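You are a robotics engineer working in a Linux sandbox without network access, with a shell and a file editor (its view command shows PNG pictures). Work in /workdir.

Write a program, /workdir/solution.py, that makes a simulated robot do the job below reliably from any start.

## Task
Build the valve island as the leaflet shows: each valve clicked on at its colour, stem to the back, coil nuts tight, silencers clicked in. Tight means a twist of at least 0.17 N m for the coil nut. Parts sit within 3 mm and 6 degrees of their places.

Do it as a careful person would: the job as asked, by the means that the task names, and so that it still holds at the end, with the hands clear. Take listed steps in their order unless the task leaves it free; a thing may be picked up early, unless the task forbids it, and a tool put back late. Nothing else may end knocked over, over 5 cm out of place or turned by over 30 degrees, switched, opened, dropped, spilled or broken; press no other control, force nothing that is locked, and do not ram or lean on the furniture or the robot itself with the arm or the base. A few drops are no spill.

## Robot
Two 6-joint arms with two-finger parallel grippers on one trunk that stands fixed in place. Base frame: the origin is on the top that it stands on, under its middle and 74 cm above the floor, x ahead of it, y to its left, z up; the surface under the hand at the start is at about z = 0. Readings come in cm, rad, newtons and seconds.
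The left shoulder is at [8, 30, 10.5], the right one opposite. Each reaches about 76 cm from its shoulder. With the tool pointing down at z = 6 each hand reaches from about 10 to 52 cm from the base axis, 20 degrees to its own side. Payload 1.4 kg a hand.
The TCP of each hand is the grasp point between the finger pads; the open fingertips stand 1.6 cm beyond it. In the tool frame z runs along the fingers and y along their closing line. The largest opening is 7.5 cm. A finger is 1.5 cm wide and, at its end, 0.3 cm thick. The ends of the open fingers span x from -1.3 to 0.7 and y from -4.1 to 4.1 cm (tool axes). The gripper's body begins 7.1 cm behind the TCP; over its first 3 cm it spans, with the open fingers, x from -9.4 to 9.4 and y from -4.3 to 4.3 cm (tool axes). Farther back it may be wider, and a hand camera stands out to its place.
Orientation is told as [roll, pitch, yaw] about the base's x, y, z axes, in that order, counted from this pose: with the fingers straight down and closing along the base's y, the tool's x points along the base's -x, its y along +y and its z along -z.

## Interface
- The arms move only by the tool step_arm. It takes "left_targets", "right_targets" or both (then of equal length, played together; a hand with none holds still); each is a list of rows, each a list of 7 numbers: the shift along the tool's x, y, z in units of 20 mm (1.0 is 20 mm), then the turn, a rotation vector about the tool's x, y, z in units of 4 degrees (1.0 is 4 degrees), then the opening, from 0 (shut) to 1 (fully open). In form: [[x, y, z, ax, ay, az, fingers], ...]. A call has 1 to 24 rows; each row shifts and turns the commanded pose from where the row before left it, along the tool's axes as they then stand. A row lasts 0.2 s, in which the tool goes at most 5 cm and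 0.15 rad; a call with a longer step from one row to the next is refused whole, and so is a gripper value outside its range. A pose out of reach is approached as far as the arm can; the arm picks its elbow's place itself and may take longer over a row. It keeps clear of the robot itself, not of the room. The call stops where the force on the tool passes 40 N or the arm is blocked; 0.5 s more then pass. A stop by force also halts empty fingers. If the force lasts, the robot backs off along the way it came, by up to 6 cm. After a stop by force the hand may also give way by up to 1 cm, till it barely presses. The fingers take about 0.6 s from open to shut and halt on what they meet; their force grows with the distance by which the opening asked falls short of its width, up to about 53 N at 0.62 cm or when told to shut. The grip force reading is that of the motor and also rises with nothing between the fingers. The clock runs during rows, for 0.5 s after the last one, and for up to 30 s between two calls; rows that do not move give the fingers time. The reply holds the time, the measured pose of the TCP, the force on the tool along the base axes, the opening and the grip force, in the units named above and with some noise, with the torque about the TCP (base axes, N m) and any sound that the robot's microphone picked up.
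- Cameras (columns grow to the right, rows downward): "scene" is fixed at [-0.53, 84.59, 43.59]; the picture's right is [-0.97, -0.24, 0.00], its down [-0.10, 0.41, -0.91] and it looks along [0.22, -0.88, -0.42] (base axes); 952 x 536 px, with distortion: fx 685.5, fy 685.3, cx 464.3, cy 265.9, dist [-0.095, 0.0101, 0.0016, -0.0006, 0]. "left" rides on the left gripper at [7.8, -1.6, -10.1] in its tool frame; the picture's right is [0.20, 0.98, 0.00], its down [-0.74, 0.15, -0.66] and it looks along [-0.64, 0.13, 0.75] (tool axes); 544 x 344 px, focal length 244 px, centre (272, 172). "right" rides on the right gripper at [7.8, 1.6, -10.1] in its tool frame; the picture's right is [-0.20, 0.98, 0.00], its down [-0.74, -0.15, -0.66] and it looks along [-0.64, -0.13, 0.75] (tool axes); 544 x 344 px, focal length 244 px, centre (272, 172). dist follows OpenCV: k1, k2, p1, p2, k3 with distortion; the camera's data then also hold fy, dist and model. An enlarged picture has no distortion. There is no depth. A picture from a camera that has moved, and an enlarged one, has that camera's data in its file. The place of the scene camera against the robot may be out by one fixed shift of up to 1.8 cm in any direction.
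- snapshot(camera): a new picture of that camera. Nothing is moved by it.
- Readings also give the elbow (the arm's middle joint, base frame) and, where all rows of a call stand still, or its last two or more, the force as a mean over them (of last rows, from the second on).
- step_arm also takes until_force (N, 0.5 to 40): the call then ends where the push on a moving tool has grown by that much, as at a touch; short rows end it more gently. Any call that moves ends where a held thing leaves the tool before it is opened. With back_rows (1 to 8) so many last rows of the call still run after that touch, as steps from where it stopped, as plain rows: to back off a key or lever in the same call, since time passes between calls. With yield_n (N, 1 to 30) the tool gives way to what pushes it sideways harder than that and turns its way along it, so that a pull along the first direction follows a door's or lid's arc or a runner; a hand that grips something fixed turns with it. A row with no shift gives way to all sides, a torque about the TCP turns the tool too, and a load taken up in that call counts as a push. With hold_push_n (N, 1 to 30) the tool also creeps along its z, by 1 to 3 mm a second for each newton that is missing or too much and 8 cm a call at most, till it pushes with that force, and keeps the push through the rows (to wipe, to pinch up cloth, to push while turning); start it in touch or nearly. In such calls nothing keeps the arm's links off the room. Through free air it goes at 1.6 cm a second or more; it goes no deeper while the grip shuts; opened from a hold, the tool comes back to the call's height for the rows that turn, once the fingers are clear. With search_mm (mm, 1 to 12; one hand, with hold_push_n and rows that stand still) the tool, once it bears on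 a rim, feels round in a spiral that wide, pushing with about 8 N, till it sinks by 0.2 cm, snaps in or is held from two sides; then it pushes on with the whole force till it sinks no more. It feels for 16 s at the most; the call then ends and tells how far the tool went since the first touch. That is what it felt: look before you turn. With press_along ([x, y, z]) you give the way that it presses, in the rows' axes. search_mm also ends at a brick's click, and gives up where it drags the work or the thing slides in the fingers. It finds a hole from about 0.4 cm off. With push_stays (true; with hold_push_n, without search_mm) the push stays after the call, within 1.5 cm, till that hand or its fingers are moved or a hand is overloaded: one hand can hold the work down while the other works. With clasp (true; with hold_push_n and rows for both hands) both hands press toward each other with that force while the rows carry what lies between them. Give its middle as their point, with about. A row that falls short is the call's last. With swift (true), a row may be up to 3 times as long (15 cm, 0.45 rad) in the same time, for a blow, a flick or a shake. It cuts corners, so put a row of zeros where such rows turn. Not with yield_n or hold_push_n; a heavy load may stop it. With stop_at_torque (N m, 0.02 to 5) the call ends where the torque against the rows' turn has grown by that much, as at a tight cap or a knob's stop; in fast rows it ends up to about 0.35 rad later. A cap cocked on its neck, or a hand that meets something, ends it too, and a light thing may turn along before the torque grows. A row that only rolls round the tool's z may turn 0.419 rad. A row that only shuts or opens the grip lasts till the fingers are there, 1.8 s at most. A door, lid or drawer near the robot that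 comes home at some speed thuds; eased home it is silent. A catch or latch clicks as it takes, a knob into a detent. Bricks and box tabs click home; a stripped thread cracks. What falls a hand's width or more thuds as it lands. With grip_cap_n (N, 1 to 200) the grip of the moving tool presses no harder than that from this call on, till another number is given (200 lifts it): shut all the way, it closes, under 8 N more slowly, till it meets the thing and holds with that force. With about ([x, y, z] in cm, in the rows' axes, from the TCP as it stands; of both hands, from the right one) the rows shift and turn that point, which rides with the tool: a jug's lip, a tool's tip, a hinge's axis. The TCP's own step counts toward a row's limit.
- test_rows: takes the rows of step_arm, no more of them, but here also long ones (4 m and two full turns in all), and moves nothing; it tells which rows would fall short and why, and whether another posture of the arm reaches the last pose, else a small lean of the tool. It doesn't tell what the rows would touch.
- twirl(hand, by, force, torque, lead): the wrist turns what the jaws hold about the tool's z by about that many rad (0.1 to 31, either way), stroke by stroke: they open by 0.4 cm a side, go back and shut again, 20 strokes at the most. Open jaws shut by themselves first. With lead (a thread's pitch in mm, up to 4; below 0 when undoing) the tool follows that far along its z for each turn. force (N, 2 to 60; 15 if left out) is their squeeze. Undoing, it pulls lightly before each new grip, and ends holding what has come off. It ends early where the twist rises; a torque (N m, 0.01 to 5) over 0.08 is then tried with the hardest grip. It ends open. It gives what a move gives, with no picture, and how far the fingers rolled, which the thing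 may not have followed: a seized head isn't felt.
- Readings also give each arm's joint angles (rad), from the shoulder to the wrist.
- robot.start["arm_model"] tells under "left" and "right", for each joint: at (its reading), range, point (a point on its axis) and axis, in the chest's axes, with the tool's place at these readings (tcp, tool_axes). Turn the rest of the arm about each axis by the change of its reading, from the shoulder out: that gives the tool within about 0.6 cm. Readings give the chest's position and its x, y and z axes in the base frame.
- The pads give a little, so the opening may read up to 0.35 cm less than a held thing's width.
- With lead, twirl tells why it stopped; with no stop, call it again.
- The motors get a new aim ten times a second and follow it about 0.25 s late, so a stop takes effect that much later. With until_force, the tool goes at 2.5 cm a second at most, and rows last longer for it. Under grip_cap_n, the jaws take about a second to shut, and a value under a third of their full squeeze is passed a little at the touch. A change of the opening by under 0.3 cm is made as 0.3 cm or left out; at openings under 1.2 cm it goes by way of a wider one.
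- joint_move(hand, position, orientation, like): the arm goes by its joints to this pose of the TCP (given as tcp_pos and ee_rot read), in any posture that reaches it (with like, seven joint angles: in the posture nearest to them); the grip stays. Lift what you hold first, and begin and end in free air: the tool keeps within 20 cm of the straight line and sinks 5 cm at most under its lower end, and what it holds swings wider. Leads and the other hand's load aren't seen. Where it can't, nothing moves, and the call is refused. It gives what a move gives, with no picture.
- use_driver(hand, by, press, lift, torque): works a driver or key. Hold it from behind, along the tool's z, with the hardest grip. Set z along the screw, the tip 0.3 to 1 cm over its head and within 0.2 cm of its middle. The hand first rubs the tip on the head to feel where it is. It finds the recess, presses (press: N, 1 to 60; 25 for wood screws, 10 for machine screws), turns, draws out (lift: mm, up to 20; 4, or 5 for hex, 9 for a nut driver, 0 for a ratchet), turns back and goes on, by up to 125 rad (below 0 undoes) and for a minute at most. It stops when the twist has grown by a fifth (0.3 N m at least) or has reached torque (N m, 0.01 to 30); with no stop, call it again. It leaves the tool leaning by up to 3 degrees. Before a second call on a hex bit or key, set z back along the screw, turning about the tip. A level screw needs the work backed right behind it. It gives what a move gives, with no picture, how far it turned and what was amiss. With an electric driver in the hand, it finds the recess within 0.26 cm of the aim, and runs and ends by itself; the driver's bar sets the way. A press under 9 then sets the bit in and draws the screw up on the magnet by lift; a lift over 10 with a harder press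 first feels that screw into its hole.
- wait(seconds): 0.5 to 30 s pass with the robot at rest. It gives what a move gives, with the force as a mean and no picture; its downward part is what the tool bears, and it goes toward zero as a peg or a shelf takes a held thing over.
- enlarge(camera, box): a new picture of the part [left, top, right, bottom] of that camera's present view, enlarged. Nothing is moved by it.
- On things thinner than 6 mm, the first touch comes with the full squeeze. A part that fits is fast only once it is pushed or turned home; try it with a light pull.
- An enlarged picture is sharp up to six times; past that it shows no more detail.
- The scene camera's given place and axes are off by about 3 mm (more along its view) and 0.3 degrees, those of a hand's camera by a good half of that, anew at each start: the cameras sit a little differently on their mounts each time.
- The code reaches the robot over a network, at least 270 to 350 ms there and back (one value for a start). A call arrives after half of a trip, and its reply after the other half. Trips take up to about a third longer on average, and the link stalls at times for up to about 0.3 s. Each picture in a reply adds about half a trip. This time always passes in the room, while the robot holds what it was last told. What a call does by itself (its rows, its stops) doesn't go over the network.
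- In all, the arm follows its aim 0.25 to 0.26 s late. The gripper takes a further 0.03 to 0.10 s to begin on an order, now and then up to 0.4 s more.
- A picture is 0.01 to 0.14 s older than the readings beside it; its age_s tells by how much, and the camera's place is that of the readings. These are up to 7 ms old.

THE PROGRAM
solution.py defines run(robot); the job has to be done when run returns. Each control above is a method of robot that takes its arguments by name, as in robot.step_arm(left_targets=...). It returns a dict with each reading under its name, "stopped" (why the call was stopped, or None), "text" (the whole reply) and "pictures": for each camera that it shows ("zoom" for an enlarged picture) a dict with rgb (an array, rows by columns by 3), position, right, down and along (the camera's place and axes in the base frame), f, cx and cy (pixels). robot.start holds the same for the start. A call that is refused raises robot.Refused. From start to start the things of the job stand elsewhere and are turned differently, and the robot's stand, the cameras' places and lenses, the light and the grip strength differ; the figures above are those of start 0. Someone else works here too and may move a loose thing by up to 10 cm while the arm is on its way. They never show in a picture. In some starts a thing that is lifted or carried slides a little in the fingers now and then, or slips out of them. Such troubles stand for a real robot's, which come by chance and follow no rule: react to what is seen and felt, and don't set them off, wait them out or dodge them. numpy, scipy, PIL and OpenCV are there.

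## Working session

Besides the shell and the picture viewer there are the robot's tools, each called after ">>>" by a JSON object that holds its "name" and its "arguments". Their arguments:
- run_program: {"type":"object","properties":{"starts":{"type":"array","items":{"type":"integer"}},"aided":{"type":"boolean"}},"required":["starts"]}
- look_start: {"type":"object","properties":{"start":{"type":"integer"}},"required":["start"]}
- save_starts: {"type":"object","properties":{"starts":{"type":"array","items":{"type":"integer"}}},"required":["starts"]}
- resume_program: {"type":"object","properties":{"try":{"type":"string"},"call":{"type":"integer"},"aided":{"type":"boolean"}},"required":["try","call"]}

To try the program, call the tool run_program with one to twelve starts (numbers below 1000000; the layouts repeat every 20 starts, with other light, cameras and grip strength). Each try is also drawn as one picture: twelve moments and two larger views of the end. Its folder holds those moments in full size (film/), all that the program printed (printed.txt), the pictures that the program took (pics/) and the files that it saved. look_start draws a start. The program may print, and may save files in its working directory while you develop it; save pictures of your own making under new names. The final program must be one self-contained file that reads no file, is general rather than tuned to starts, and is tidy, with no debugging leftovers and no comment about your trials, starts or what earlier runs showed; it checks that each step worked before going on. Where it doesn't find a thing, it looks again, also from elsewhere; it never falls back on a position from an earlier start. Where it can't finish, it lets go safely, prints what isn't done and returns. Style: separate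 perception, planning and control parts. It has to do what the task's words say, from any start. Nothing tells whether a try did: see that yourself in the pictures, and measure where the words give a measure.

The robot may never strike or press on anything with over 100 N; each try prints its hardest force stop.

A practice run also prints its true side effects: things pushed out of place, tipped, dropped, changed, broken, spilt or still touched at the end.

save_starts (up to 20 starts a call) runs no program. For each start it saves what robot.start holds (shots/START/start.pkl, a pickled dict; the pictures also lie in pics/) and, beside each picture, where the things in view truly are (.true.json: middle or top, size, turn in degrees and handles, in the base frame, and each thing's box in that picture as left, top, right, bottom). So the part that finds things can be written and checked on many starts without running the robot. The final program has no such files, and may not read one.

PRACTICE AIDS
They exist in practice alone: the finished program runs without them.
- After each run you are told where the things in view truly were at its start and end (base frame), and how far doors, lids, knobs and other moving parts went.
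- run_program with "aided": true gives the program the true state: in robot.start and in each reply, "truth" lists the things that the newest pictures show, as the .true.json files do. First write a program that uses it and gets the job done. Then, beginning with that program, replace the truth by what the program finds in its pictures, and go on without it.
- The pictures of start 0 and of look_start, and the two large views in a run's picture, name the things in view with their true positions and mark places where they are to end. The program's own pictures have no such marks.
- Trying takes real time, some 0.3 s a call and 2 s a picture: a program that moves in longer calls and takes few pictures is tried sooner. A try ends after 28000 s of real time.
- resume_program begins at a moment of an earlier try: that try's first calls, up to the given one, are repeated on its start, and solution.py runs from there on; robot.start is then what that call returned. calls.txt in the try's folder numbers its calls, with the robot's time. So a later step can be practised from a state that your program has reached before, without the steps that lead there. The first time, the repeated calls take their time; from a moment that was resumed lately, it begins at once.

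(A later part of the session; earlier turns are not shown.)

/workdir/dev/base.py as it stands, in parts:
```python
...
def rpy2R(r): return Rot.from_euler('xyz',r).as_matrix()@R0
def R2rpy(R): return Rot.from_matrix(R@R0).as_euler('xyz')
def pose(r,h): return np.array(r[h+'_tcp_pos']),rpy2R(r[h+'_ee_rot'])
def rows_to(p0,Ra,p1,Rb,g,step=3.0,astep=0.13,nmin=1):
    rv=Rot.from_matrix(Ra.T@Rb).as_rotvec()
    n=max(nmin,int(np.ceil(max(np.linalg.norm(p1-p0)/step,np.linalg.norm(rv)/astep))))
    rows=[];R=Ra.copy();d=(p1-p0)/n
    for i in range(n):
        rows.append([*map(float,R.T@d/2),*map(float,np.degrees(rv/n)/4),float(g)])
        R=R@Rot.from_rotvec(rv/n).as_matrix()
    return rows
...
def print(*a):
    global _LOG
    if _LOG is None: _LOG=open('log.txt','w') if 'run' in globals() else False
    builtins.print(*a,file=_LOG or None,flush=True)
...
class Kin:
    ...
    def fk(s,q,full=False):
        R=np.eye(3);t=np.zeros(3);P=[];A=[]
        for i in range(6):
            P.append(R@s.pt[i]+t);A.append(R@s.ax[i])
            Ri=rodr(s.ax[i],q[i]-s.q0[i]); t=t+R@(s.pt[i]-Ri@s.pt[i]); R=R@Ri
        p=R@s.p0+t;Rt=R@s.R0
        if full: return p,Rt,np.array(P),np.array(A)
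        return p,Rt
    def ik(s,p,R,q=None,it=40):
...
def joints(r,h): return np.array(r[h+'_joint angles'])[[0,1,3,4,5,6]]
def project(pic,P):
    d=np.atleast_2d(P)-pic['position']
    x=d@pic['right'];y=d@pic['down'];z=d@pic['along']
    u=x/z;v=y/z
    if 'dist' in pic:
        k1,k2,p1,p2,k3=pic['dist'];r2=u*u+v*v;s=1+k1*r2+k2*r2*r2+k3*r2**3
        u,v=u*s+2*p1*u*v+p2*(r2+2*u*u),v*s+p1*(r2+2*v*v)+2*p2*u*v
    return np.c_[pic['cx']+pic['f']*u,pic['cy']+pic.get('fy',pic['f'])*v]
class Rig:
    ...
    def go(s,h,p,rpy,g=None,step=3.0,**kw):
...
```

View /workdir/v/a.png

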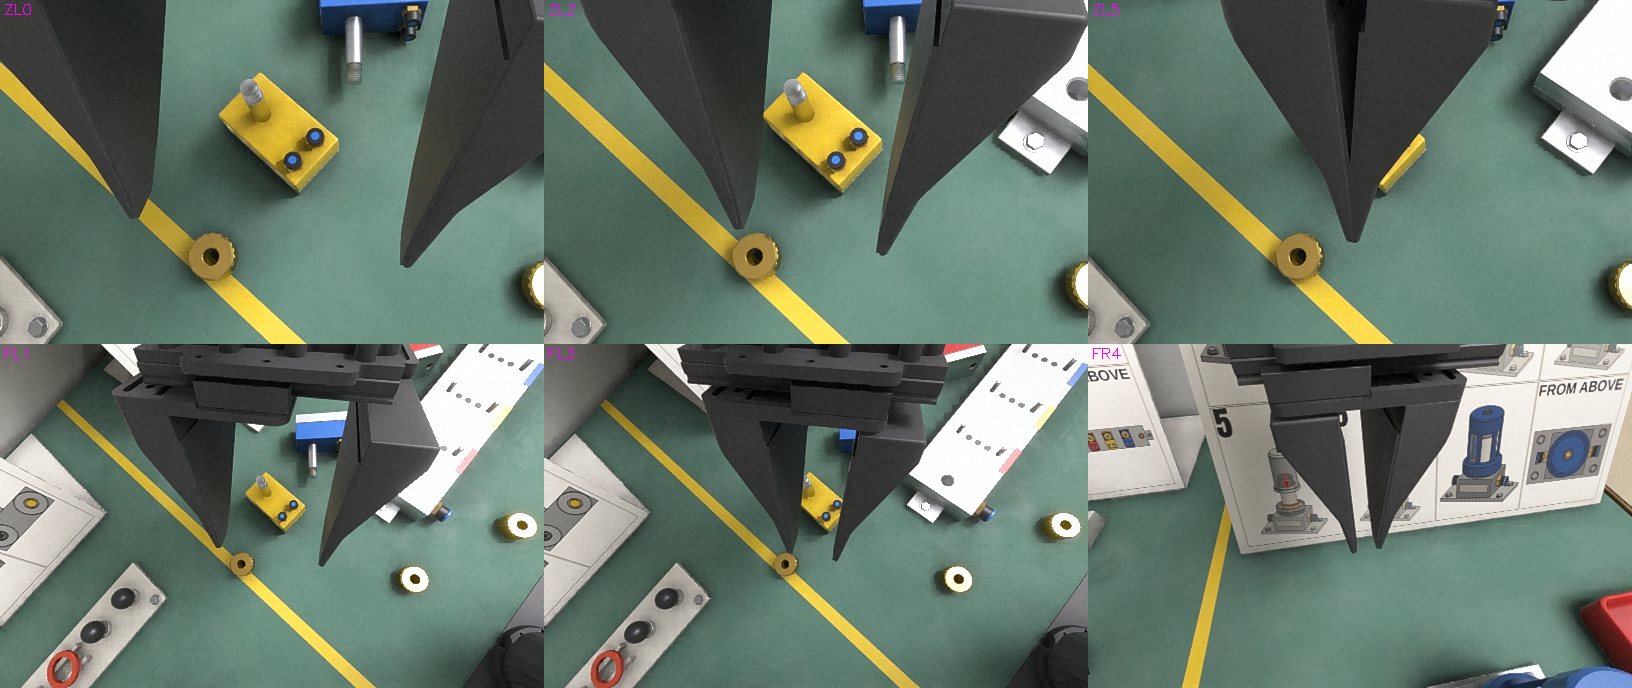

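```bash
mkdir -p /workdir/src; cd /workdir/src; cat > a_geometry.py <<'EOF'
"""Builds the valve island: gaskets, valves, coils, coil nuts and silencers, in the leaflet's order.

The file has these parts: geometry, models of the things, perception, the arms' kinematics,
planning, control and the job itself. Lengths are in cm, angles in rad; a pose is a 4 x 4 matrix.
"""
import itertools
import math

import cv2
import numpy as np
from scipy.spatial import ConvexHull

# ======================================================================================
# Geometry
# ======================================================================================

X, Y, Z = np.eye(3)
DEG = math.pi / 180


def unit(v):
    return v / (np.linalg.norm(v) + 1e-12)


def wrap(angle):
    return (angle + math.pi) % (2 * math.pi) - math.pi


def rotation(vector):
    return cv2.Rodrigues(np.array(vector, float))[0]


def rotvec(R):
    axis = np.array([R[2, 1] - R[1, 2], R[0, 2] - R[2, 0], R[1, 0] - R[0, 1]]) / 2
    sine, cosine = np.linalg.norm(axis), (R[0, 0] + R[1, 1] + R[2, 2] - 1) / 2
    if cosine < -0.999:
        return cv2.Rodrigues(np.ascontiguousarray(R))[0].ravel()
    return axis * (math.atan2(sine, cosine) / sine if sine > 1e-9 else 1.0)


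def aligning(a, b):
    """The least rotation that takes direction a to direction b."""
    axis = np.cross(a, b)
    return rotation(unit(axis) * math.atan2(np.linalg.norm(axis), a @ b))


def angle_between(a, b):
    return math.atan2(np.linalg.norm(np.cross(a, b)), a @ b)


def frame(p=(0, 0, 0), R=None):
    T = np.eye(4)
    T[:3, 3] = p
    if R is not None:
        T[:3, :3] = R
    return T


def turned(vector):
    return frame(R=rotation(vector))


def shifted(T, shift):
    return frame(T[:3, 3] + shift, T[:3, :3])


def inverse(T):
    return frame(-T[:3, :3].T @ T[:3, 3], T[:3, :3].T)


def moved(T, points):
    return np.asarray(points) @ T[:3, :3].T + T[:3, 3]


def from_step(step):
    """A pose from three shifts and a rotation vector."""
    return frame(step[:3], rotation(step[3:]))


def to_step(T):
    return np.r_[T[:3, 3], rotvec(T[:3, :3])]


def between(A, B, share):
    turn = rotvec(A[:3, :3].T @ B[:3, :3])
    return frame(A[:3, 3] + share * (B[:3, 3] - A[:3, 3]), A[:3, :3] @ rotation(share * turn))


def separation(A, B):
    """Distance and angle between two poses."""
    step = to_step(inverse(A) @ B)
    return np.linalg.norm(step[:3]), np.linalg.norm(step[3:])


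def skew(v):
    return np.array([[0, -v[2], v[1]], [v[2], 0, -v[0]], [-v[1], v[0], 0]])


def adjoint(T):
    """Carries a small step from the frame T to its parent frame."""
    R = T[:3, :3]
    return np.block([[R, skew(T[:3, 3]) @ R], [np.zeros((3, 3)), R]])


def spread(shift, turn):
    """A covariance of small steps from its standard deviations."""
    return np.diag(np.r_[np.broadcast_to(shift, 3), np.broadcast_to(turn, 3)] ** 2.0)


class Solid:
    """A convex solid: what lies behind all its planes and, with a radius, within it of its axis."""

    def __init__(self, material, planes, corners, lines=(), axis=None, rims=(), weight=1.0):
        self.material, self.weight = material, weight
        self.planes = np.array(planes, float)
        self.corners = np.array(corners, float)
        self.lines, self.axis, self.rims = lines, axis, rims
        self.middle = (self.corners.min(0) + self.corners.max(0)) / 2
        self.reach = np.linalg.norm(self.corners - self.middle, axis=1).max()
        self.side_material = material

    def hit(self, origin, rays):
        """Depth and face at which the rays enter; the depth is infinite for a miss."""
        slope = rays @ self.planes[:, :3].T
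        slope[np.abs(slope) < 1e-9] = 1e-9
        depth = (self.planes[:, 3] - self.planes[:, :3] @ origin) / slope
        enter = np.where(slope < 0, depth, -np.inf)
        near, face = enter.max(1), enter.argmax(1)
        far = np.where(slope > 0, depth, np.inf).min(1)
        if self.axis is not None:
            foot, along, radius = self.axis
            offset = origin - foot
            offset = offset - (offset @ along) * along
            across = rays - np.outer(rays @ along, along)
            a, b = (across ** 2).sum(1) + 1e-12, across @ offset
            root = b * b - a * (offset @ offset - radius ** 2)
            half = np.sqrt(np.maximum(root, 0))
            side = np.where(root > 0, (-b - half) / a, np.inf)
            face = np.where(side > near, len(self.planes), face)
            near, far = np.maximum(near, side), np.minimum(far, (-b + half) / a)
        return np.where((near < far) & (near > 0), near, np.inf), face

    def distance(self, points):
        """Distance of points from the solid, below zero inside it."""
        beyond = points @ self.planes[:, :3].T - self.planes[:, 3]
        if self.axis is not None:
            foot, along, radius = self.axis
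            offset = points - foot
            beyond = np.c_[beyond, np.linalg.norm(offset - np.outer(offset @ along, along), axis=1) - radius]
        if beyond.shape[1] not in (3, 6):
            return beyond.max(1)
        return np.linalg.norm(np.maximum(beyond, 0), axis=1) + np.minimum(beyond.max(1), 0)

    def outline(self, eye, spacing):
        """Points on the edges that an eye may see, with their tangents."""
        points, tangents, lines = [np.zeros((0, 3))], [np.zeros((0, 3))], list(self.lines)
        if self.axis is not None:
            foot, along, radius = self.axis
            toward = eye - foot - ((eye - foot) @ along) * along
            u = unit(toward)
            v = np.cross(along, u)
            count = max(12, int(2 * math.pi * radius / spacing))
            angle = (np.arange(count)[:, None] + 0.5) * 2 * math.pi / count
            for height in self.rims:
                points.append(foot + height * along + radius * (np.cos(angle) * u + np.sin(angle) * v))
                tangents.append(np.cos(angle) * v - np.sin(angle) * u)
            length = self.planes[0, 3] + self.planes[1, 3]
            cosine = radius / (np.linalg.norm(toward) + 1e-9)
            if length > 0.2 and cosine < 1:
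                for sign in (1, -1):
                    side = foot + radius * (cosine * u + sign * math.sqrt(1 - cosine ** 2) * v)
                    lines.append((side, side + length * along))
        for a, b in lines:
            count = max(1, int(np.linalg.norm(b - a) / spacing))
            points.append(a + (np.arange(count)[:, None] + 0.5) / count * (b - a))
            tangents.append(np.tile(unit(b - a), (count, 1)))
        return np.vstack(points), np.vstack(tangents)

    def skin(self, spacing):
        """Points spread over the solid's surface."""
        hull = ConvexHull(self.corners, qhull_options="QJ")
        points = []
        for a, b, c in self.corners[hull.simplices]:
            n = int(max(np.linalg.norm(b - a), np.linalg.norm(c - a), np.linalg.norm(c - b)) / spacing * 2) + 1
            points += [a + (b - a) * i / n + (c - a) * j / n for i in range(n + 1) for j in range(n + 1 - i)]
        points = np.vstack([self.corners, points])
        first = np.unique(np.round(points / spacing), axis=0, return_index=True)[1]
        return points[np.union1d(first, np.arange(len(self.corners)))]


def box(material, x, y, z, bevel=0.0, weight=1.0, side=None):
    """A box from its extents; a bevel draws its edges in."""
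    low, high = np.array([x, y, z], float).T
    planes = [np.r_[s * a, s * (high if s > 0 else low) @ a] for a in (Z, X, Y) for s in (1, -1)]
    corners = np.array(list(itertools.product(x, y, z)), float)
    inner = corners - 0.4 * bevel * np.sign(corners - (low + high) / 2)
    lines = [(inner[i], inner[j]) for i, j in itertools.combinations(range(8), 2)
             if (i ^ j) in (1, 2, 4) and np.linalg.norm(inner[i] - inner[j]) > 0.05]
    flat = int(np.argmin(high - low))
    if (high - low)[flat] < 0.05:
        lines = [(a, b) for a, b in lines if a[flat] > (low + high)[flat] / 2]
    solid = Solid(material, planes, corners, lines, weight=weight)
    solid.side_material = side or material
    return solid


def cylinder(material, foot, radius, length, along=Z, rims=(0, 1), weight=1.0, side=None):
    foot, along = np.array(foot, float), np.array(along, float)
    u = unit(np.cross(along, (0.3, 0.5, 0.8)))
    ring = [radius * (math.cos(a) * u + math.sin(a) * np.cross(along, u)) for a in np.arange(16) * math.pi / 8]
    planes = [np.r_[along, along @ foot + length], np.r_[-along, -along @ foot]]
    corners = np.vstack([foot + ring, foot + length * along + ring])
    solid = Solid(material, planes, corners, axis=(foot, along, radius),
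                  rims=[length * r for r in rims], weight=weight)
    solid.side_material = side or material
    return solid


def disc(material, middle, radius, along=Z, weight=1.0):
    """A round mark or the mouth of a hole on a face."""
    return cylinder(material, middle, radius, 0.004, along, rims=(1,), weight=weight)


def polytope(material, corners, lines=()):
    corners = np.array(corners, float)
    planes = np.unique(np.round(ConvexHull(corners).equations, 5), axis=0) * (1, 1, 1, -1)
    return Solid(material, planes, corners, [(corners[i], corners[j]) for i, j in lines])


class Shape:
    """A rigid thing made of solids; marks show in pictures but take up no room."""

    def __init__(self, solids, marks=()):
        self.solids, self.visible = list(solids), list(solids) + list(marks)
        self.corners = np.vstack([s.corners for s in self.solids])
        self.middle = (self.corners.min(0) + self.corners.max(0)) / 2
        self.reach = np.linalg.norm(self.corners - self.middle, axis=1).max()
        self._skin = None

    @property
    def skin(self):
        if self._skin is None:
            self._skin = np.vstack([s.skin(0.6) for s in self.solids])
        return self._skin

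    def distance(self, points):
        return np.min([s.distance(points) for s in self.solids], axis=0)


def cast(bodies, origin, rays):
    """What unit rays meet first among (shape, pose) bodies: depth, body, solid and face numbers."""
    depth = np.full(len(rays), np.inf)
    what = np.full((len(rays), 3), -1)
    for b, (shape, pose) in enumerate(bodies):
        start, local = moved(inverse(pose), origin), rays @ pose[:3, :3]
        for s, solid in enumerate(shape.visible):
            offset = solid.middle - start
            close = np.flatnonzero(offset @ offset - (local @ offset) ** 2 < solid.reach ** 2)
            if len(close):
                found, face = solid.hit(start, local[close])
                nearer = found < depth[close]
                index = close[nearer]
                depth[index], what[index, 0], what[index, 1], what[index, 2] = found[nearer], b, s, face[nearer]
    return depth, what
EOF
cat > b_models.py <<'EOF'


# ======================================================================================
# Models of the things. Each has its origin at the middle of its foot, z up and x to the back.
# ======================================================================================

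COLOURS = ("red", "yellow", "blue")
STATIONS = (5.8, 0.0, -5.8)
PORTS = (10.8, -10.8)
DECK = 2.5
PIN_PITCH, PIN_HEIGHT = 2.1, 1.2
GASKET_HEIGHT = 0.4
VALVE_HEIGHT, STEM_X, STEM_TOP = 2.9, 1.0, 6.7
COIL_HEIGHT, NUT_HEIGHT = 2.8, 1.3
SPIGOT, SILENCER_HEIGHT = 1.4, 5.0
RACK_TOP, HOLDER_TOP = 1.4, 1.8


def manifold_shape(colours):
    solids = [box("deck", (-3.6, 3.6), (-12.4, 12.4), (0, DECK), side="mirror"),
              box("deck", (-1.6, 1.6), (-14.4, 14.4), (0, 0.4), weight=0, side="mirror"),
              cylinder("any", (-3.6, PORTS[0], 1.5), 0.8, 2.0, -X, weight=0)]
    marks = [disc("any", (0, y, DECK), 0.68) for y in PORTS]
    for y, colour in zip(STATIONS, colours):
        solids += [cylinder("steel", (x, y, DECK), 0.25, PIN_HEIGHT, weight=0) for x in (-PIN_PITCH, PIN_PITCH)]
        marks += [disc("black", (x, y, DECK), 0.3) for x in (-1, 0, 1)]
        marks += [box(colour, (-3.61, -3.0), (y - 1.5, y + 1.5), (1.1, DECK + 0.01))]
    return Shape(solids, marks)


TABLE = Shape([box("mat", (-30, 90), (-120, 120), (-5, 0), weight=0)])

FINGER_TIP = 1.6


def finger_shape(sign):
    """A finger in the tool's frame, with its pad at y = 0."""
    tip = [(x, sign * y, z) for x, y, z in (
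        (0.6, 0, 1.6), (0.6, 0.25, 1.6), (-0.7, 0, 1.6), (-0.7, 0.25, 1.6),
        (0.65, 0, -0.7), (0.65, 0.75, -0.7), (-2.7, 0, -0.7), (-2.7, 0.75, -0.7))]
    blade = tip[4:] + [(x, sign * y, z) for x, y, z in (
        (0.7, 0.3, -6.0), (0.7, 2.3, -6.0), (-5.6, 0.3, -4.0), (-5.6, 1.7, -4.0), (-6, 0.3, -6.0), (-6, 2.3, -6.0))]
    root = [(x, sign * y, z) for y in (0.3, 2.3) for x, z in (
        (0.7, -6.0), (0.7, -7.2), (-5.6, -4.0), (-9.4, -5.6), (-9.4, -7.2))]
    return Shape([polytope("finger", corners) for corners in (tip, blade, root)])


FINGERS = {sign: finger_shape(sign) for sign in (1, -1)}
PALM = Shape([box("finger", (-9.4, 0.8), (-4.3, 4.3), (-9.4, -6.4)),
              box("finger", (-9.3, -7.0), (-2.0, 2.0), (-11.4, -9.4)),
              cylinder("finger", (-4.4, 0, -21), 3.0, 11.6)])


def hand_bodies(tool, width):
    return [(PALM, tool)] + [(FINGERS[s], tool @ frame(Y * s * width / 2)) for s in (1, -1)]
EOF
cat > c_vision.py <<'EOF'


# ======================================================================================
# Perception: pictures, colours, and fitting a model to a picture
# ======================================================================================

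MAT_TINT = np.exp([-0.30, 0.0, -0.12])


def ramp(value, zero, one):
    return np.clip((value - zero) / (one - zero), 0, 1)


class Colours:
    """How well colours, scaled so that the mat has brightness 1, agree with each material."""

    HUES = {"red": (1, 12), "orange": (34, 5), "brass": (48, 14), "yellow": (47, 8),
            "blue": (214, 16), "mat": (153, 18)}

    def __init__(self, rgb):
        hsv = cv2.cvtColor(np.ascontiguousarray(rgb, np.float32), cv2.COLOR_RGB2HSV)
        self.hue, self.value = hsv[..., 0], hsv[..., 2]
        self.chroma = hsv[..., 1] * self.value / (self.value + 0.06)

    def like(self, material):
        if material in self.HUES:
            hue, width = self.HUES[material]
            off = np.abs((self.hue - hue + 180) % 360 - 180)
            vivid = ramp(self.chroma, 0.08, 0.18) if material == "mat" else ramp(self.chroma, 0.1, 0.4)
            return ramp(off, 2 * width, width) * vivid
        if material in ("black", "finger"):
            return ramp(self.value, 1.1, 0.55) * ramp(self.chroma * self.value, 0.2, 0.09)
        if material in ("deck", "white"):
            return ramp(self.value, 0.45, 0.8) * ramp(self.chroma, 0.22, 0.12)
        return np.ones_like(self.value)


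class View:
    """A picture with its lens; the camera's pose is kept apart from it."""

    def __init__(self, picture, balance=None):
        self.f, self.centre = picture["f"], np.array([picture["cx"], picture["cy"]])
        rgb = picture["rgb"].astype(np.float32)
        self.size = np.array(rgb.shape[1::-1])
        self.balance = self._mat_colour(rgb, balance)
        self.rgb = rgb / self.balance

    @staticmethod
    def _mat_colour(rgb, fallback):
        pixels = rgb[::4, ::4].reshape(-1, 3)
        log = np.log(pixels + 1)
        a, b = log[:, 0] - log[:, 1], log[:, 1] - log[:, 2]
        mat = pixels[(a < -0.18) & (a > -0.5) & (b > -0.03) & (b < 0.25) & (pixels[:, 1] > 40)]
        if len(mat) < 0.04 * len(pixels):
            return np.full(3, 115, np.float32) if fallback is None else fallback
        tint = np.median(mat / mat[:, 1:2], axis=0) / MAT_TINT
        return (tint * np.percentile(mat[:, 1], 65)).astype(np.float32)

    def project(self, points):
        return self.centre + self.f * points[..., :2] / np.maximum(points[..., 2:], 1e-3)

    def rays(self, pixels):
        rays = np.c_[(np.atleast_2d(pixels) - self.centre) / self.f, np.ones(len(np.atleast_2d(pixels)))]
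        return rays / np.linalg.norm(rays, axis=1, keepdims=True)

    def inside(self, pixels, margin=0):
        return ((pixels > margin) & (pixels < self.size - margin)).all(-1)

    def sample(self, pixels, image=None):
        grid = (pixels - 0.5).astype(np.float32)
        return cv2.remap(self.rgb if image is None else image, grid[..., 0], grid[..., 1],
                         cv2.INTER_LINEAR, borderMode=cv2.BORDER_REPLICATE)


class Edges:
    """A model's edges in one view, and how well the picture supports them at each sideways offset."""

    SIDE = 2

    def __init__(self, view, camera, shape, pose, scene, search, count):
        self.view, self.camera = view, camera
        self._choose(shape, pose, [(shape, pose)] + list(scene), count)
        if len(self.points):
            self._measure(int(np.clip(search, 3, 40)))

    def _choose(self, shape, pose, bodies, count):
        view, local = self.view, inverse(self.camera) @ pose
        eye = inverse(local)[:3, 3]
        spacing = 5 * np.linalg.norm(eye - shape.middle) / view.f
        parts = [(*s.outline(eye, spacing), s.weight) for s in shape.visible if s.weight]
        points, tangents = np.vstack([p[0] for p in parts]), np.vstack([p[1] for p in parts])
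        weights = np.concatenate([np.full(len(p[0]), p[2]) for p in parts])
        seen = moved(local, points)
        pixels = view.project(seen)
        along = view.project(seen + 0.01 * tangents @ local[:3, :3].T) - pixels
        normals = along[:, ::-1] * (1, -1) / (np.linalg.norm(along, axis=1, keepdims=True) + 1e-9)
        keep = np.flatnonzero(view.inside(pixels, 4) & (seen[:, 2] > 2))
        if len(keep) > 3 * count:
            keep = keep[np.linspace(0, len(keep) - 1, 3 * count).astype(int)]
        points, weights, seen, pixels, normals = (a[keep] for a in (points, weights, seen, pixels, normals))
        distance = np.linalg.norm(seen, axis=1)
        gap = np.maximum(1.5, 0.06 * view.f / distance)[:, None] * normals
        probes = np.vstack([pixels + k * gap for k in (-1, 1, -2.5, 2.5)])
        depth, what = cast(bodies, self.camera[:3, 3], view.rays(probes) @ self.camera[:3, :3].T)
        depth, what = depth.reshape(4, -1) - distance, what.reshape(4, -1, 3)
        own = what[..., 0] == 0
        hidden = np.where(own, depth < -0.7, depth < -0.25)
        touching = own[:2] & (np.abs(depth[:2]) < 0.7)
        good = touching.any(0) & ~hidden[:2].any(0) & ~(hidden[2:] & ~own[2:]).any(0) & (what[0] != what[1]).any(1)
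        good = np.flatnonzero(good)
        sides = np.array([[self._material(bodies, what[k, i]) for k in (0, 1)] for i in good], str).reshape(-1, 2)
        faint = np.isin(sides, ("mirror", "mat")).all(1)
        keep, sides = good[~faint], sides[~faint]
        self.points, self.pixels, self.normals, self.sides = points[keep], pixels[keep], normals[keep], sides
        self.weights = weights[keep] * np.where(sides[:, 0] == sides[:, 1], 0.5, 1.0)

    @staticmethod
    def _material(bodies, what):
        if what[0] < 0:
            return "any"
        solid = bodies[what[0]][0].visible[what[1]]
        return solid.material if what[2] == 0 else solid.side_material

    def _measure(self, search):
        self.search, k = search, self.SIDE
        offsets = np.arange(-search - k, search + k + 1)
        line = self.pixels[:, None] + offsets[:, None] * self.normals[:, None]
        along = self.normals[:, None, ::-1] * (1, -1)
        rgb = np.mean([self.view.sample(line + t * along) for t in (-1.5, 0, 1.5)], axis=0)
        step = rgb[:, k + 1:1 - k] - rgb[:, k - 1:-1 - k]
        grey = step.mean(2, keepdims=True)
        change = np.sqrt(grey[..., 0] ** 2 + 2 * ((step - grey) ** 2).sum(2))
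        contrast = change / (rgb[:, k:-k].mean(2) + 0.4)
        colours = Colours(rgb)
        first, second = np.ones((2, *rgb.shape[:2]), np.float32)
        for material in np.unique(self.sides):
            like = colours.like(material)
            for side, store in enumerate((first, second)):
                rows = self.sides[:, side] == material
                store[rows] = like[rows]
        right_way = (0.1 + 0.9 * first[:, :-2 * k]) * (0.1 + 0.9 * second[:, 2 * k:])
        wrong_way = (0.1 + 0.9 * first[:, 2 * k:]) * (0.1 + 0.9 * second[:, :-2 * k])
        agreement = np.sqrt(right_way) * np.minimum(1, right_way / wrong_way)
        before, here, after = change[:, :-2], change[:, 1:-1], change[:, 2:]
        peak = np.pad((here >= before) & (here > after), ((0, 0), (1, 1)))
        fraction = np.pad(0.5 * (after - before) / (2 * here - before - after + 1e-9), ((0, 0), (1, 1)))
        self.offsets = np.arange(-search, search + 1) + np.where(peak, fraction, 0)
        self.scores = peak * agreement * contrast ** 2 / (contrast ** 2 + 0.07 ** 2) * self.view.inside(line[:, k:-k], 2)

    def linearised(self, pose):
        """Each edge point's sideways offset at a pose, and its change with a small step of the pose."""
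        local = inverse(self.camera) @ pose
        seen = moved(local, self.points)
        slope = np.c_[self.normals, -(self.normals * seen[:, :2]).sum(1) / seen[:, 2]] * self.view.f / seen[:, 2:]
        slope = slope @ local[:3, :3]
        return ((self.view.project(seen) - self.pixels) * self.normals).sum(1), np.c_[slope, np.cross(self.points, slope)]

    def support(self, offsets, blur):
        """Summed support of rows of offsets."""
        smooth = cv2.GaussianBlur(self.scores.astype(np.float32), (2 * int(3 * blur) + 1, 1), blur,
                                  borderType=cv2.BORDER_CONSTANT)
        smooth = np.pad(np.minimum(smooth * blur * 2.5, 1), ((0, 0), (1, 1))) * self.weights[:, None]
        index = np.clip(np.rint(offsets).astype(np.int32) + self.search + 1, 0, 2 * self.search + 2)
        return smooth[np.arange(len(smooth)), index].sum(-1)

    def nearest(self, offsets, blur):
        """The best picture edge near each offset: the way to it and its worth."""
        miss = self.offsets - offsets[:, None]
        worth = self.scores * np.exp(-0.5 * (miss / blur) ** 2)
        rows, best = np.arange(len(worth)), worth.argmax(1)
        return miss[rows, best], worth[rows, best]


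class Fit:
    """A fitted pose, the covariance of a small step from it, and the share of its edges that were found."""

    def __init__(self, pose, covariance, quality=0.0, count=0, edges=None):
        self.pose, self.covariance, self.quality, self.count, self.edges = pose, covariance, quality, count, edges


def best_step(edges, pose, covariance, random):
    """Searches the likely steps from a pose for the one that the picture supports best."""
    offsets, slope = edges.linearised(pose)
    information = np.linalg.inv(covariance)
    reach = np.sqrt(np.mean(np.sum(slope @ covariance * slope, axis=1)))
    steps = random.multivariate_normal(np.zeros(6), covariance, 1200, method="cholesky")
    steps[0] = 0
    blur = max(1.0, reach / 3)
    while True:
        worth = edges.support(offsets + steps @ slope.T, blur) - 0.004 * edges.weights.sum() * np.sum(
            steps @ information * steps, axis=1)
        elite = steps[np.argsort(-worth)[:12]]
        if blur <= 1.0:
            return elite[0]
        local = np.linalg.inv(information + slope.T @ slope / (len(slope) * 0.4 * blur ** 2))
        steps = np.repeat(elite, 40, axis=0) + random.multivariate_normal(np.zeros(6), local, 480, method="cholesky")
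        steps[::40] = elite
        blur = max(1.0, blur / 1.5)


def fit_model(view, camera, shape, expected, covariance, scene, start=None, count=300):
    """Fits a shape's pose to a view, given where it is expected and the other bodies in the scene."""
    random = np.random.default_rng(0)
    information = np.linalg.inv(covariance)
    pose, open_range = expected if start is None else start, covariance
    result = Fit(expected, covariance)
    for attempt in range(3):
        local = inverse(camera) @ pose
        pixel = np.linalg.norm(moved(local, shape.middle)) / view.f
        reach = math.sqrt(open_range.diagonal()[:3].max() + open_range.diagonal()[3:].max() * shape.reach ** 2) / pixel
        edges = Edges(view, camera, shape, pose, scene, 2.2 * reach + 3, count)
        if len(edges.points) < 12:
            return result
        before = pose
        if attempt < 2:
            pose = pose @ from_step(best_step(edges, pose, open_range, random))
        for blur in (2.0, 1.5, 1.2, 1.0, 1.0):
            offsets, slope = edges.linearised(pose)
            miss, worth = edges.nearest(offsets, blur)
            weight = worth * edges.weights / (0.6 ** 2 + (0.015 / pixel) ** 2) / max(1, len(miss) / 40)
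            normal = information + slope.T @ (slope * weight[:, None])
            pull = slope.T @ (weight * miss) + information @ to_step(inverse(pose) @ expected)
            pose = pose @ from_step(np.linalg.solve(normal, pull))
        offsets, slope = edges.linearised(pose)
        worth = edges.nearest(offsets, max(1.2, 0.04 / pixel))[1]
        result = Fit(pose, np.linalg.inv(normal), worth @ edges.weights / edges.weights.sum(), len(worth), edges)
        change = np.abs(offsets - edges.linearised(before)[0]).mean()
        if change < 1.0:
            break
        open_range = np.linalg.inv(information + slope.T @ slope / (len(slope) * (0.3 * change + 1) ** 2))
    return result
EOF
cd ../dev; cat > lib.py <<'EOF'
import glob,os,pickle,sys,time,json
_src=''.join(open(f).read() for f in sorted(glob.glob('/workdir/src/[a-y]_*.py')))
open('/tmp/core_src.py','w').write(_src)
exec(compile(_src,'/tmp/core_src.py','exec'))
np.set_printoptions(precision=3,suppress=True,linewidth=170)
def _pose(r,h):
    a=r[h+'_ee_rot'];return frame(r[h+'_tcp_pos'],rotation(Z*a[2])@rotation(Y*a[1])@rotation(X*a[0])@np.diag([-1.,1,-1]))
def _cam(p):
    U,_,V=np.linalg.svd(np.c_[p['right'],p['down'],p['along']]);return frame(p['position'],U@V)
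def draw(view,fits,s=1,img=None,flip=True):
    im=np.clip(view.rgb*view.balance,0,255).astype(np.uint8)[:,:,::-1].copy() if img is None else img
    if s!=1 and img is None: im=cv2.resize(im,None,fx=s,fy=s,interpolation=cv2.INTER_CUBIC)
    for f in fits:
        e=f.edges
        if e is None: continue
        px=view.project(moved(inverse(e.camera)@f.pose,e.points));w=e.nearest(e.linearised(f.pose)[0],1.5)[1]
        for p,k in zip(px,w): cv2.circle(im,(int((p[0]*s-.5)*16),int((p[1]*s-.5)*16)),12,(0,255,0) if k>.4 else (255,0,255),-1,cv2.LINE_AA,4)
    return im[::-1,::-1].copy() if flip else im
def sheet(ims,cols,out='/workdir/v/a.png'):
    H=max(i.shape[0] for i in ims);W=max(i.shape[1] for i in ims)
    ims=[cv2.copyMakeBorder(i,0,H-i.shape[0],0,W-i.shape[1],cv2.BORDER_CONSTANT) for i in ims]
    while len(ims)%cols: ims.append(np.zeros_like(ims[0]))
    cv2.imwrite(out,np.vstack([np.hstack(ims[i:i+cols]) for i in range(0,len(ims),cols)]))
def label(im,t): cv2.putText(im,t,(3,14),0,.5,(0,0,0),3);cv2.putText(im,t,(3,14),0,.5,(255,255,255),1);return im
EOF
cat > k1.py <<'EOF'
from lib import *
M=manifold_shape(COLOURS);TM=frame([29.13,-2.16,0],rotation(Z*0.0055))
res=[];ims=[]
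for run in sys.argv[1:]:
  for f in sorted(glob.glob(f'../runs/{run}/[lr][0-9][0-9].pkl')):
    d=pickle.load(open(f,'rb'));h=d['cam'];v=View(d['pic']);C=_cam(d['pic']);T=_pose(d['r'],h)
    A=adjoint(inverse(TM)@T);cov=A@spread(.6,3*DEG)@A.T
    t0=time.time();F=fit_model(v,C,M,TM,cov,hand_bodies(T,7.5)+[(TABLE,np.eye(4))])
    Tt=TM@inverse(F.pose)@T
    e=to_step(inverse(T)@Tt)
    print(f[-16:],'q=%.2f n=%d'%(F.quality,F.count),'%.2fs'%(time.time()-t0),'world dp',Tt[:3,3]-T[:3,3],'tool rot',e[3:]/DEG)
    res.append(dict(run=run,h=h,T=T,Tt=Tt,q=np.array(d['r'][h+'_joint angles'])[[0,1,3,4,5,6]],qual=F.quality,cov=F.covariance,pose=F.pose,C=C,r=d['r']))
    ims.append(label(draw(v,[F]),f[-7:-4]+' %.2f'%F.quality))
pickle.dump(res,open('k1.pkl','wb'));sheet(ims[0::10][:6],3)
EOF
python3 k1.py 006_start4 006_start24 | awk 'NR%5==1'
```

```text
Traceback (most recent call last):
  File "/workdir/dev/k1.py", line 6, in <module>
    d=pickle.load(open(f,'rb'));h=d['cam'];v=View(d['pic']);C=_cam(d['pic']);T=_pose(d['r'],h)
                                                              ^^^^
NameError: name '_cam' is not defined
```

View /workdir/v/a.png

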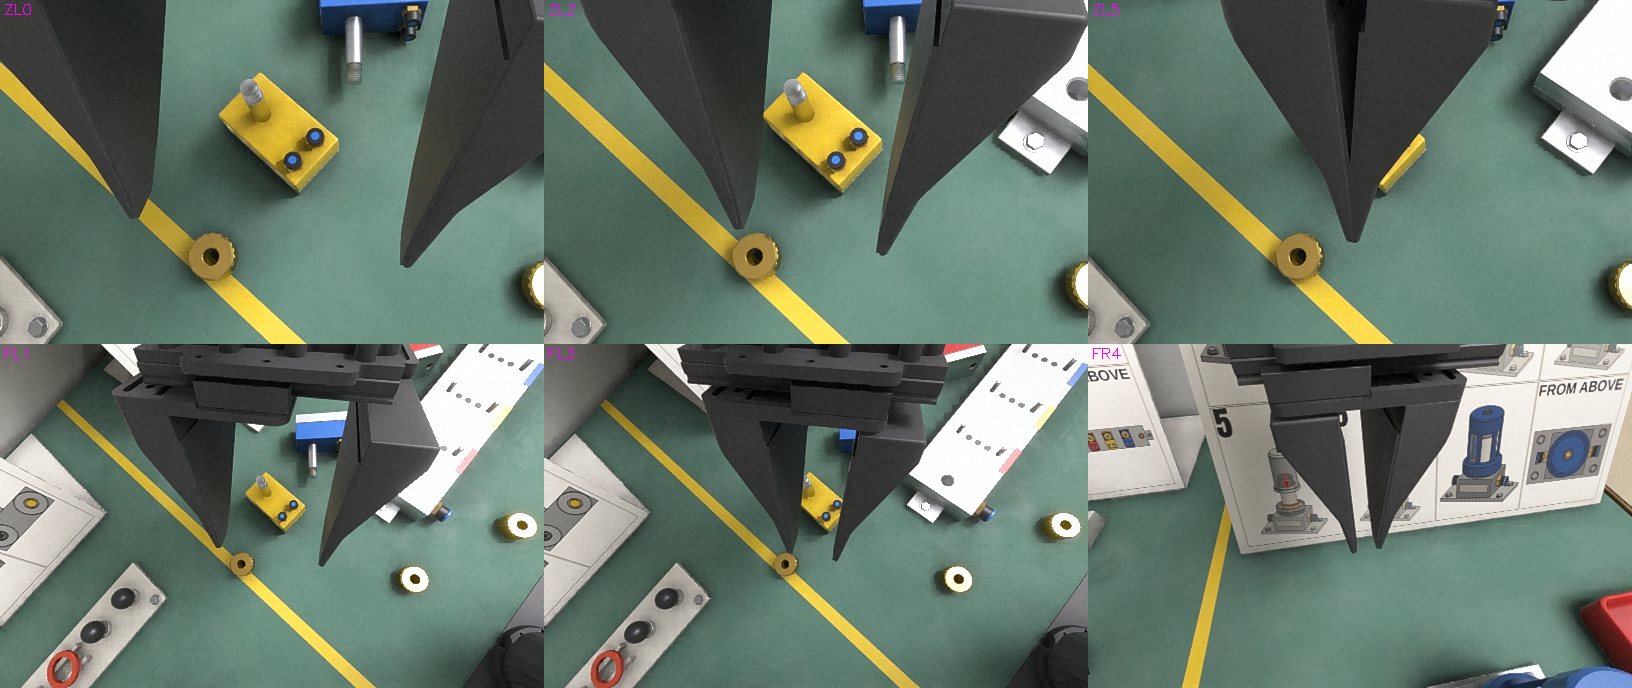

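```bash
cd /workdir/dev; sed -i 's/_cam(/rcam(/g; s/\b_pose(/rpose(/g' lib.py k1.py; python3 k1.py 006_start4 006_start24 | awk 'NR%4==1'
```

```text
6_start4/l00.pkl q=0.93 n=355 0.04s world dp [-0.223 -1.265 -0.231] tool rot [ 0.187 -4.458  0.293]
6_start4/l04.pkl q=0.90 n=302 0.03s world dp [-0.311 -1.512 -0.147] tool rot [ 1.091 -3.996  0.142]
6_start4/l08.pkl q=0.83 n=285 0.03s world dp [-0.647 -1.474  0.547] tool rot [ 0.692 -3.807 -0.519]
6_start4/l12.pkl q=0.92 n=296 0.03s world dp [-0.424 -1.158  0.269] tool rot [-4.168 -1.344  1.227]
6_start4/l16.pkl q=0.93 n=306 0.03s world dp [-0.243 -1.315 -0.211] tool rot [ 1.044 -4.195  0.349]
6_start4/l20.pkl q=0.91 n=322 0.04s world dp [-0.381 -1.295 -0.307] tool rot [ 0.727 -4.355  1.078]
6_start4/l24.pkl q=0.93 n=336 0.03s world dp [-0.371 -1.268 -0.414] tool rot [-1.569 -4.21   1.169]
6_start4/l28.pkl q=0.92 n=328 0.03s world dp [-0.33  -1.428 -0.065] tool rot [ 0.2   -4.162  0.03 ]
6_start4/r02.pkl q=0.27 n=364 0.05s world dp [ 1.12   0.081 -0.585] tool rot [ 5.603  1.252 -0.514]
6_start4/r06.pkl q=0.22 n=329 0.03s world dp [-0.292  0.55   0.331] tool rot [ 4.587 -1.607 -1.169]
6_start4/r10.pkl q=0.84 n=188 0.03s world dp [ 0.537 -1.186 -0.536] tool rot [1.456 6.018 0.678]
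6_start4/r14.pkl q=0.41 n=320 0.04s world dp [ 1.281 -0.839  0.671] tool rot [ 7.312  1.271 -2.945]
6_start4/r18.pkl q=0.24 n=296 0.03s world dp [ 0.439  0.56  -0.634] tool rot [ 1.182  0.602 -1.833]
6_start4/r22.pkl q=0.32 n=321 0.03s world dp [ 0.5   -0.033 -0.469] tool rot [5.525 0.151 0.848]
6_start4/r26.pkl q=0.26 n=292 0.04s world dp [-0.058 -0.771  0.772] tool rot [ 5.275 -1.016 -0.056]
_start24/l00.pkl q=0.91 n=356 0.04s world dp [-0.053 -1.141 -0.581] tool rot [ 0.217 -4.404 -0.067]
_start24/l04.pkl q=0.90 n=302 0.03s world dp [-0.11  -1.333 -0.505] tool rot [ 1.113 -3.951 -0.127]
_start24/l08.pkl q=0.76 n=302 0.03s world dp [-0.26  -1.381  0.319] tool rot [ 0.582 -3.837 -0.98 ]
_start24/l12.pkl q=0.89 n=300 0.04s world dp [-0.232 -1.318 -0.015] tool rot [-4.027 -1.358  0.753]
_start24/l16.pkl q=0.90 n=309 0.03s world dp [-0.022 -1.173 -0.564] tool rot [ 0.951 -4.148 -0.014]
_start24/l20.pkl q=0.88 n=331 0.04s world dp [-0.197 -1.199 -0.645] tool rot [ 0.696 -4.324  0.629]
_start24/l24.pkl q=0.91 n=340 0.03s world dp [-0.177 -1.204 -0.787] tool rot [-1.608 -4.227  0.73 ]
_start24/l28.pkl q=0.91 n=327 0.03s world dp [-0.013 -1.272 -0.413] tool rot [ 0.084 -4.173 -0.347]
_start24/r02.pkl q=0.22 n=351 0.03s world dp [-0.295  0.319 -0.612] tool rot [ 4.856 -4.538 -0.998]
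_start24/r06.pkl q=0.21 n=334 0.04s world dp [-0.413 -0.356 -0.069] tool rot [ 4.909 -2.051 -1.049]
_start24/r10.pkl q=0.84 n=183 0.02s world dp [ 0.454 -1.181 -0.618] tool rot [1.055 6.49  0.717]
_start24/r14.pkl q=0.45 n=325 0.04s world dp [ 1.258 -1.415  0.495] tool rot [ 5.897  1.627 -3.646]
_start24/r18.pkl q=0.27 n=297 0.03s world dp [ 0.498  1.231 -0.883] tool rot [-1.546  6.313 -1.038]
_start24/r22.pkl q=0.84 n=321 0.03s world dp [ 0.616 -1.169 -0.491] tool rot [5.492 1.827 1.011]
_start24/r26.pkl q=0.58 n=281 0.04s world dp [ 0.968 -1.628 -0.76 ] tool rot [6.305 0.994 0.28 ]
```

```bash
cd /workdir/dev; cat > k1.py <<'EOF'
from lib import *
M=manifold_shape(COLOURS);TM=frame([29.13,-2.16,0],rotation(Z*0.0055))
res=[];ims=[];rng=np.random.default_rng(0)
for run in sys.argv[1:]:
  for f in sorted(glob.glob(f'../runs/{run}/[lr][0-9][0-9].pkl')):
    d=pickle.load(open(f,'rb'));h=d['cam'];v=View(d['pic']);C=rcam(d['pic']);T=rpose(d['r'],h)
    A=adjoint(inverse(TM)@T);cov=A@spread(1,5*DEG)@A.T;cov2=A@spread(.5,2*DEG)@A.T
    F=None
    for k in range(25):
        G=fit_model(v,C,M,TM@from_step(rng.multivariate_normal(np.zeros(6),cov)*(k>0)),cov2,hand_bodies(T,7.5)+[(TABLE,np.eye(4))])
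        if F is None or G.quality>F.quality: F=G
        if F.quality>.75:break
    F=fit_model(v,C,M,F.pose,cov2,hand_bodies(T,7.5)+[(TABLE,np.eye(4))])
    Tt=TM@inverse(F.pose)@T
    res.append(dict(run=run,h=h,T=T,Tt=Tt,q=np.array(d['r'][h+'_joint angles'])[[0,1,3,4,5,6]],qual=F.quality,cov=F.covariance,pose=F.pose,C=C,r=d['r']))
    ims.append(label(draw(v,[F]),f[-7:-4]+' %.2f'%F.quality))
print(np.array([r['qual'] for r in res]).round(2))
pickle.dump(res,open('k1.pkl','wb'));sheet(ims[2::10][:6],3)
EOF
python3 k1.py 006_start4 006_start24
cat > k2.py <<'EOF'
from lib import *
from base import Kin
from scipy.optimize import least_squares
res=pickle.load(open('k1.pkl','rb'));d=pickle.load(open('../shots/4/start.pkl','rb'))
for run in sorted({r['run'] for r in res}):
  for h in('left','right'):
    K=Kin(d['arm_model'][h]);S=[r for r in res if r['run']==run and r['h']==h and r['qual']>.7]
    def tau(q):
        p,R,P,A=K.fk(q,True)
        ms=[(1.2,(P[1]+P[2])/2,1),(1.0,(P[2]+P[3])/2,2),(.45,(P[3]+P[4])/2,3),(.4,P[5]-2*R[:,2],4),(.7,p+R@[-4,0,-9],5)]
        return np.array([sum(m*9.81*A[j]@np.cross((c-P[j])/100,-Z) for m,c,l in ms if l>=j) for j in range(6)])
    taus=[tau(r['q']) for r in S]
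    def f(x,mode):
        o=[]
        for r,t in zip(S,taus):
            dq=x[:6].copy()
            if mode>=1: dq=dq+x[12:18]*t
            p0,R0=K.fk(r['q']);p,R=K.fk(r['q']+dq)
            P=frame(p,R)@inverse(frame(p0,R0))@r['T']@frame(x[6:9])
            P=frame([x[9],x[10],0],rotation(Z*x[11]))@P
            e=to_step(inverse(P)@r['Tt']);o+=[e[:3],e[3:]*20]
        return np.concatenate(o+[x[:6]*.5,x[6:9]*.3,x[9:11]*.05,x[11:12]*3,x[12:]*.5])
    for mode in(0,1):
        s=least_squares(f,np.zeros(18),args=(mode,));e=s.fun[:len(S)*6].reshape(-1,6)
        print(run,h,len(S),mode,'rms',e[:,:3].std(0),e[:,3:].std(0)/20/DEG,'\n   dq',s.x[:6]/DEG,'tool',s.x[6:9],'world',s.x[9:11],round(s.x[11]/DEG,2),'c',s.x[12:]/DEG if mode else '')
    print('   mean tau',np.mean(taus,0),np.std(taus,0))
EOF
python3 k2.py
```

```text
[0.94 0.93 0.93 0.93 0.91 0.94 0.93 0.92 0.82 0.92 0.93 0.93 0.93 0.94 0.92 0.91 0.93 0.9  0.93 0.92 0.92 0.93 0.82 0.91 0.94 0.77 0.94 0.91 0.93 0.91 0.9  0.9  0.91
 0.9  0.91 0.89 0.9  0.91 0.88 0.86 0.84 0.86 0.92 0.88 0.46 0.31 0.84 0.31 0.86 0.86 0.85 0.85 0.88 0.88 0.79 0.91 0.89 0.84 0.86 0.91 0.92 0.89 0.9  0.9  0.9  0.92
 0.9  0.9  0.79 0.91 0.91 0.9  0.9  0.91 0.91 0.88 0.91 0.9  0.92 0.91 0.88 0.92 0.79 0.89 0.9  0.77 0.91 0.89 0.91 0.88 0.88 0.88 0.88 0.88 0.88 0.88 0.88 0.89 0.85
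 0.83 0.87 0.82 0.89 0.35 0.88 0.86 0.82 0.81 0.82 0.84 0.8  0.83 0.81 0.87 0.76 0.89 0.85 0.78 0.83 0.89]
006_start24 left 30 0 rms [0.064 0.059 0.049] [0.129 0.235 0.155] 
   dq [ 0.545  0.147  0.292 -3.588  3.032 -0.11 ] tool [-0.117 -0.001  0.11 ] world [-1.504 -0.794] 0.63 c 
006_start24 left 30 1 rms [0.064 0.052 0.05 ] [0.116 0.192 0.153] 
   dq [ 0.454 -0.672  0.738 -3.391  3.01  -0.17 ] tool [-0.091  0.003  0.293] world [-1.466 -0.926] 0.61 c [-0.     0.06  -0.081  0.65   0.925  1.8  ]
   mean tau [ 0.     7.764  5.26   0.21   0.009 -0.001] [0.    1.644 0.225 0.231 0.096 0.003]
006_start24 right 29 0 rms [0.08  0.094 0.079] [0.283 0.372 0.174] 
   dq [-0.587  0.092  1.725  4.108  2.287 -0.396] tool [-0.15  -0.001  0.069] world [1.658 0.451] 0.82 c 
006_start24 right 29 1 rms [0.081 0.08  0.079] [0.294 0.288 0.167] 
   dq [-0.627  0.119  0.312  4.687  2.258 -0.455] tool [-0.13  -0.004  0.367] world [1.618 0.45 ] 0.8 c [0.    0.009 0.115 0.867 1.219 3.887]
   mean tau [ 0.     7.086  5.221  0.161  0.023 -0.   ] [0.    1.554 0.182 0.185 0.118 0.004]
006_start4 left 30 0 rms [0.067 0.058 0.051] [0.141 0.241 0.157] 
   dq [ 0.544  0.181  0.248 -3.62   3.043 -0.53 ] tool [ 0.052 -0.128 -0.254] world [-1.547 -0.856] 0.65 c 
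006_start4 left 30 1 rms [0.068 0.05  0.052] [0.136 0.175 0.154] 
   dq [ 0.446 -0.669  0.554 -3.346  3.017 -0.599] tool [ 0.082 -0.123 -0.027] world [-1.515 -0.992] 0.62 c [ 0.     0.063 -0.073  0.767  1.156  2.163]
   mean tau [ 0.     7.779  5.26   0.209  0.009 -0.001] [0.    1.646 0.226 0.232 0.096 0.003]
006_start4 right 27 0 rms [0.09  0.108 0.093] [0.16  0.39  0.212] 
   dq [-0.545  0.017  1.71   4.048  2.583 -0.182] tool [-0.246 -0.073 -0.003] world [1.591 0.436] 0.79 c 
006_start4 right 27 1 rms [0.093 0.096 0.094] [0.156 0.328 0.205] 
   dq [-0.59   0.085 -0.492  4.547  2.559 -0.262] tool [-0.229 -0.083  0.247] world [1.524 0.42 ] 0.75 c [-0.     0.014  0.27   0.747  0.74   1.928]
   mean tau [ 0.     7.112  5.219  0.16   0.03  -0.   ] [0.    1.443 0.169 0.173 0.114 0.004]
```

```bash
cd /workdir; cat dev/base.py > solution.py; cat >> solution.py <<'EOF'
def run(robot):
    G=Rig(robot);h='left'
    K=Kin(robot.start['arm_model'][h])
    def err(P,R):
        p,Rm=pose(G.r,h);q=joints(G.r,h);qt,_=K.ik(np.array(P,float),R,q)
        return 'e=%s rot=%s dq=%s t=%.1f F=%s'%(np.round(p-P,2),np.round(np.degrees(Rot.from_matrix(Rm@R.T).as_rotvec()),1),np.round((q-qt)*1000).astype(int),G.r['time_s'],G.r[h+'_ft_force'])
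    def path(ps):
        p0,Ra=G.cmd[h];rows=[]
        for p,R in ps:
            rows+=rows_to(p0,Ra,p,R,1,step=4.9,astep=.149);p0,Ra=p,R
        G.r=robot.step_arm(left_targets=rows);G.cmd[h]=(p0,Ra)
    R=rpy2R([0,0,0]);P=np.array([28,3,8.])
    G.go(h,[28,20,12],R);G.go(h,P,R);print('arrive',err(P,R))
    for s in(.5,1,2,4,8): G.r=robot.wait(seconds=s);print('wait',s,err(P,R))
    for ax in range(3):
      for i in [1,2,3,4,3,2,1,0]:
        path([(P+np.eye(3)[ax]*i*.2,R)]);print('step',ax,i*.2,err(P,R))
    rng=np.random.default_rng(0)
    for t in range(3):
        G.go(h,P+rng.normal(0,2,3)+[0,0,3],rpy2R(rng.normal(0,.15,3)));G.go(h,P,R);print('arrive',err(P,R))
        for i in range(5):
            p,Rm=pose(G.r,h);c,Rc=G.cmd[h]
            path([(c+(P-p),R@Rm.T@Rc)]);print(' iter',err(P,R))
    for t in range(3):
        G.go(h,P+rng.normal(0,2,3)+[0,0,3],rpy2R(rng.normal(0,.15,3)));G.go(h,P,R);print('arrive',err(P,R))
        qt,_=K.ik(P,R,joints(G.r,h));A=np.array([.015,.015,.018,.04,.04,.04])
        path([K.fk(qt+A*a) for a in(1.2,1.2,-1,-1,.8,.8,-.6,-.6,.4,.4,-.2,-.2,0)]);print(' dither',err(P,R))
        G.r=robot.wait(seconds=2);print(' wait',err(P,R))
EOF
```

```text
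(no output)
```

>>> {"name": "run_program", "arguments": {"starts": [4], "aided": true}}

```text
start 4: the program ran to its end; ended at 101 s after 64 calls; force stops 0; side effects: none; picture: runs/008_start4/film.png
truly, at the start (base frame, cm): black gasket middle [48.2, 8.8, 1.6], turned -90.0 degrees; solenoid coil middle [20.8, -19.3, 1.4], turned -161.0 degrees; black gasket middle [48.2, 2.8, 1.6], turned -90.0 degrees; solenoid coil middle [32.8, -20.3, 1.4], turned 30.0 degrees; black gasket middle [48.2, -3.2, 1.6], turned -90.0 degrees; solenoid coil middle [42.1, -26.4, 1.4], turned 125.0 degrees; red valve middle [38.4, -4.1, 1.6], turned -153.0 degrees; coil nut middle [34.0, 13.5, 0.7], turned -25.0 degrees; yellow valve middle [40.3, 11.3, 3.4], turned -63.0 degrees; coil nut middle [28.4, 18.7, 0.7], turned -129.0 degrees; blue valve middle [38.9, 4.5, 3.4], turned -88.0 degrees; coil nut middle [43.9, 28.0, 0.7], turned 165.0 degrees; silencer middle [48.2, -9.2, 2.9], turned -90.0 degrees; silencer middle [49.1, -22.2, 0.9], turned 90.0 degrees; valve ball middle [43.7, 36.0, 2.1], turned -90.0 degrees; valve ball middle [43.7, 40.4, 2.1], turned -90.0 degrees
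truly, at the end (base frame, cm): black gasket middle [48.2, 8.8, 1.6], turned -90.0 degrees; solenoid coil middle [20.8, -19.3, 1.4], turned -161.0 degrees; solenoid coil middle [32.8, -20.3, 1.4], turned 30.0 degrees; black gasket middle [48.2, -3.2, 1.6], turned -90.0 degrees; solenoid coil middle [42.1, -26.4, 1.4], turned 125.0 degrees; red valve middle [38.4, -4.1, 1.6], turned -153.0 degrees; coil nut middle [34.0, 13.5, 0.7], turned -25.0 degrees; yellow valve middle [40.3, 11.3, 3.4], turned -63.0 degrees; coil nut middle [28.4, 18.7, 0.7], turned -129.0 degrees; coil nut middle [43.9, 28.0, 0.7], turned 165.0 degrees; silencer middle [48.2, -9.2, 2.9], turned -90.0 degrees; silencer middle [49.1, -22.2, 0.9], turned 90.0 degrees; filter bowl middle [25.7, -52.0, 8.2], turned -90.0 degrees; bowl guard middle [25.7, -52.0, 7.7], turned -90.0 degrees; clogged element middle [25.7, -52.0, 6.9], turned -90.0 degrees; air filter leaflet middle [52.6, -54.0, 13.3], turned -90.0 degrees
```

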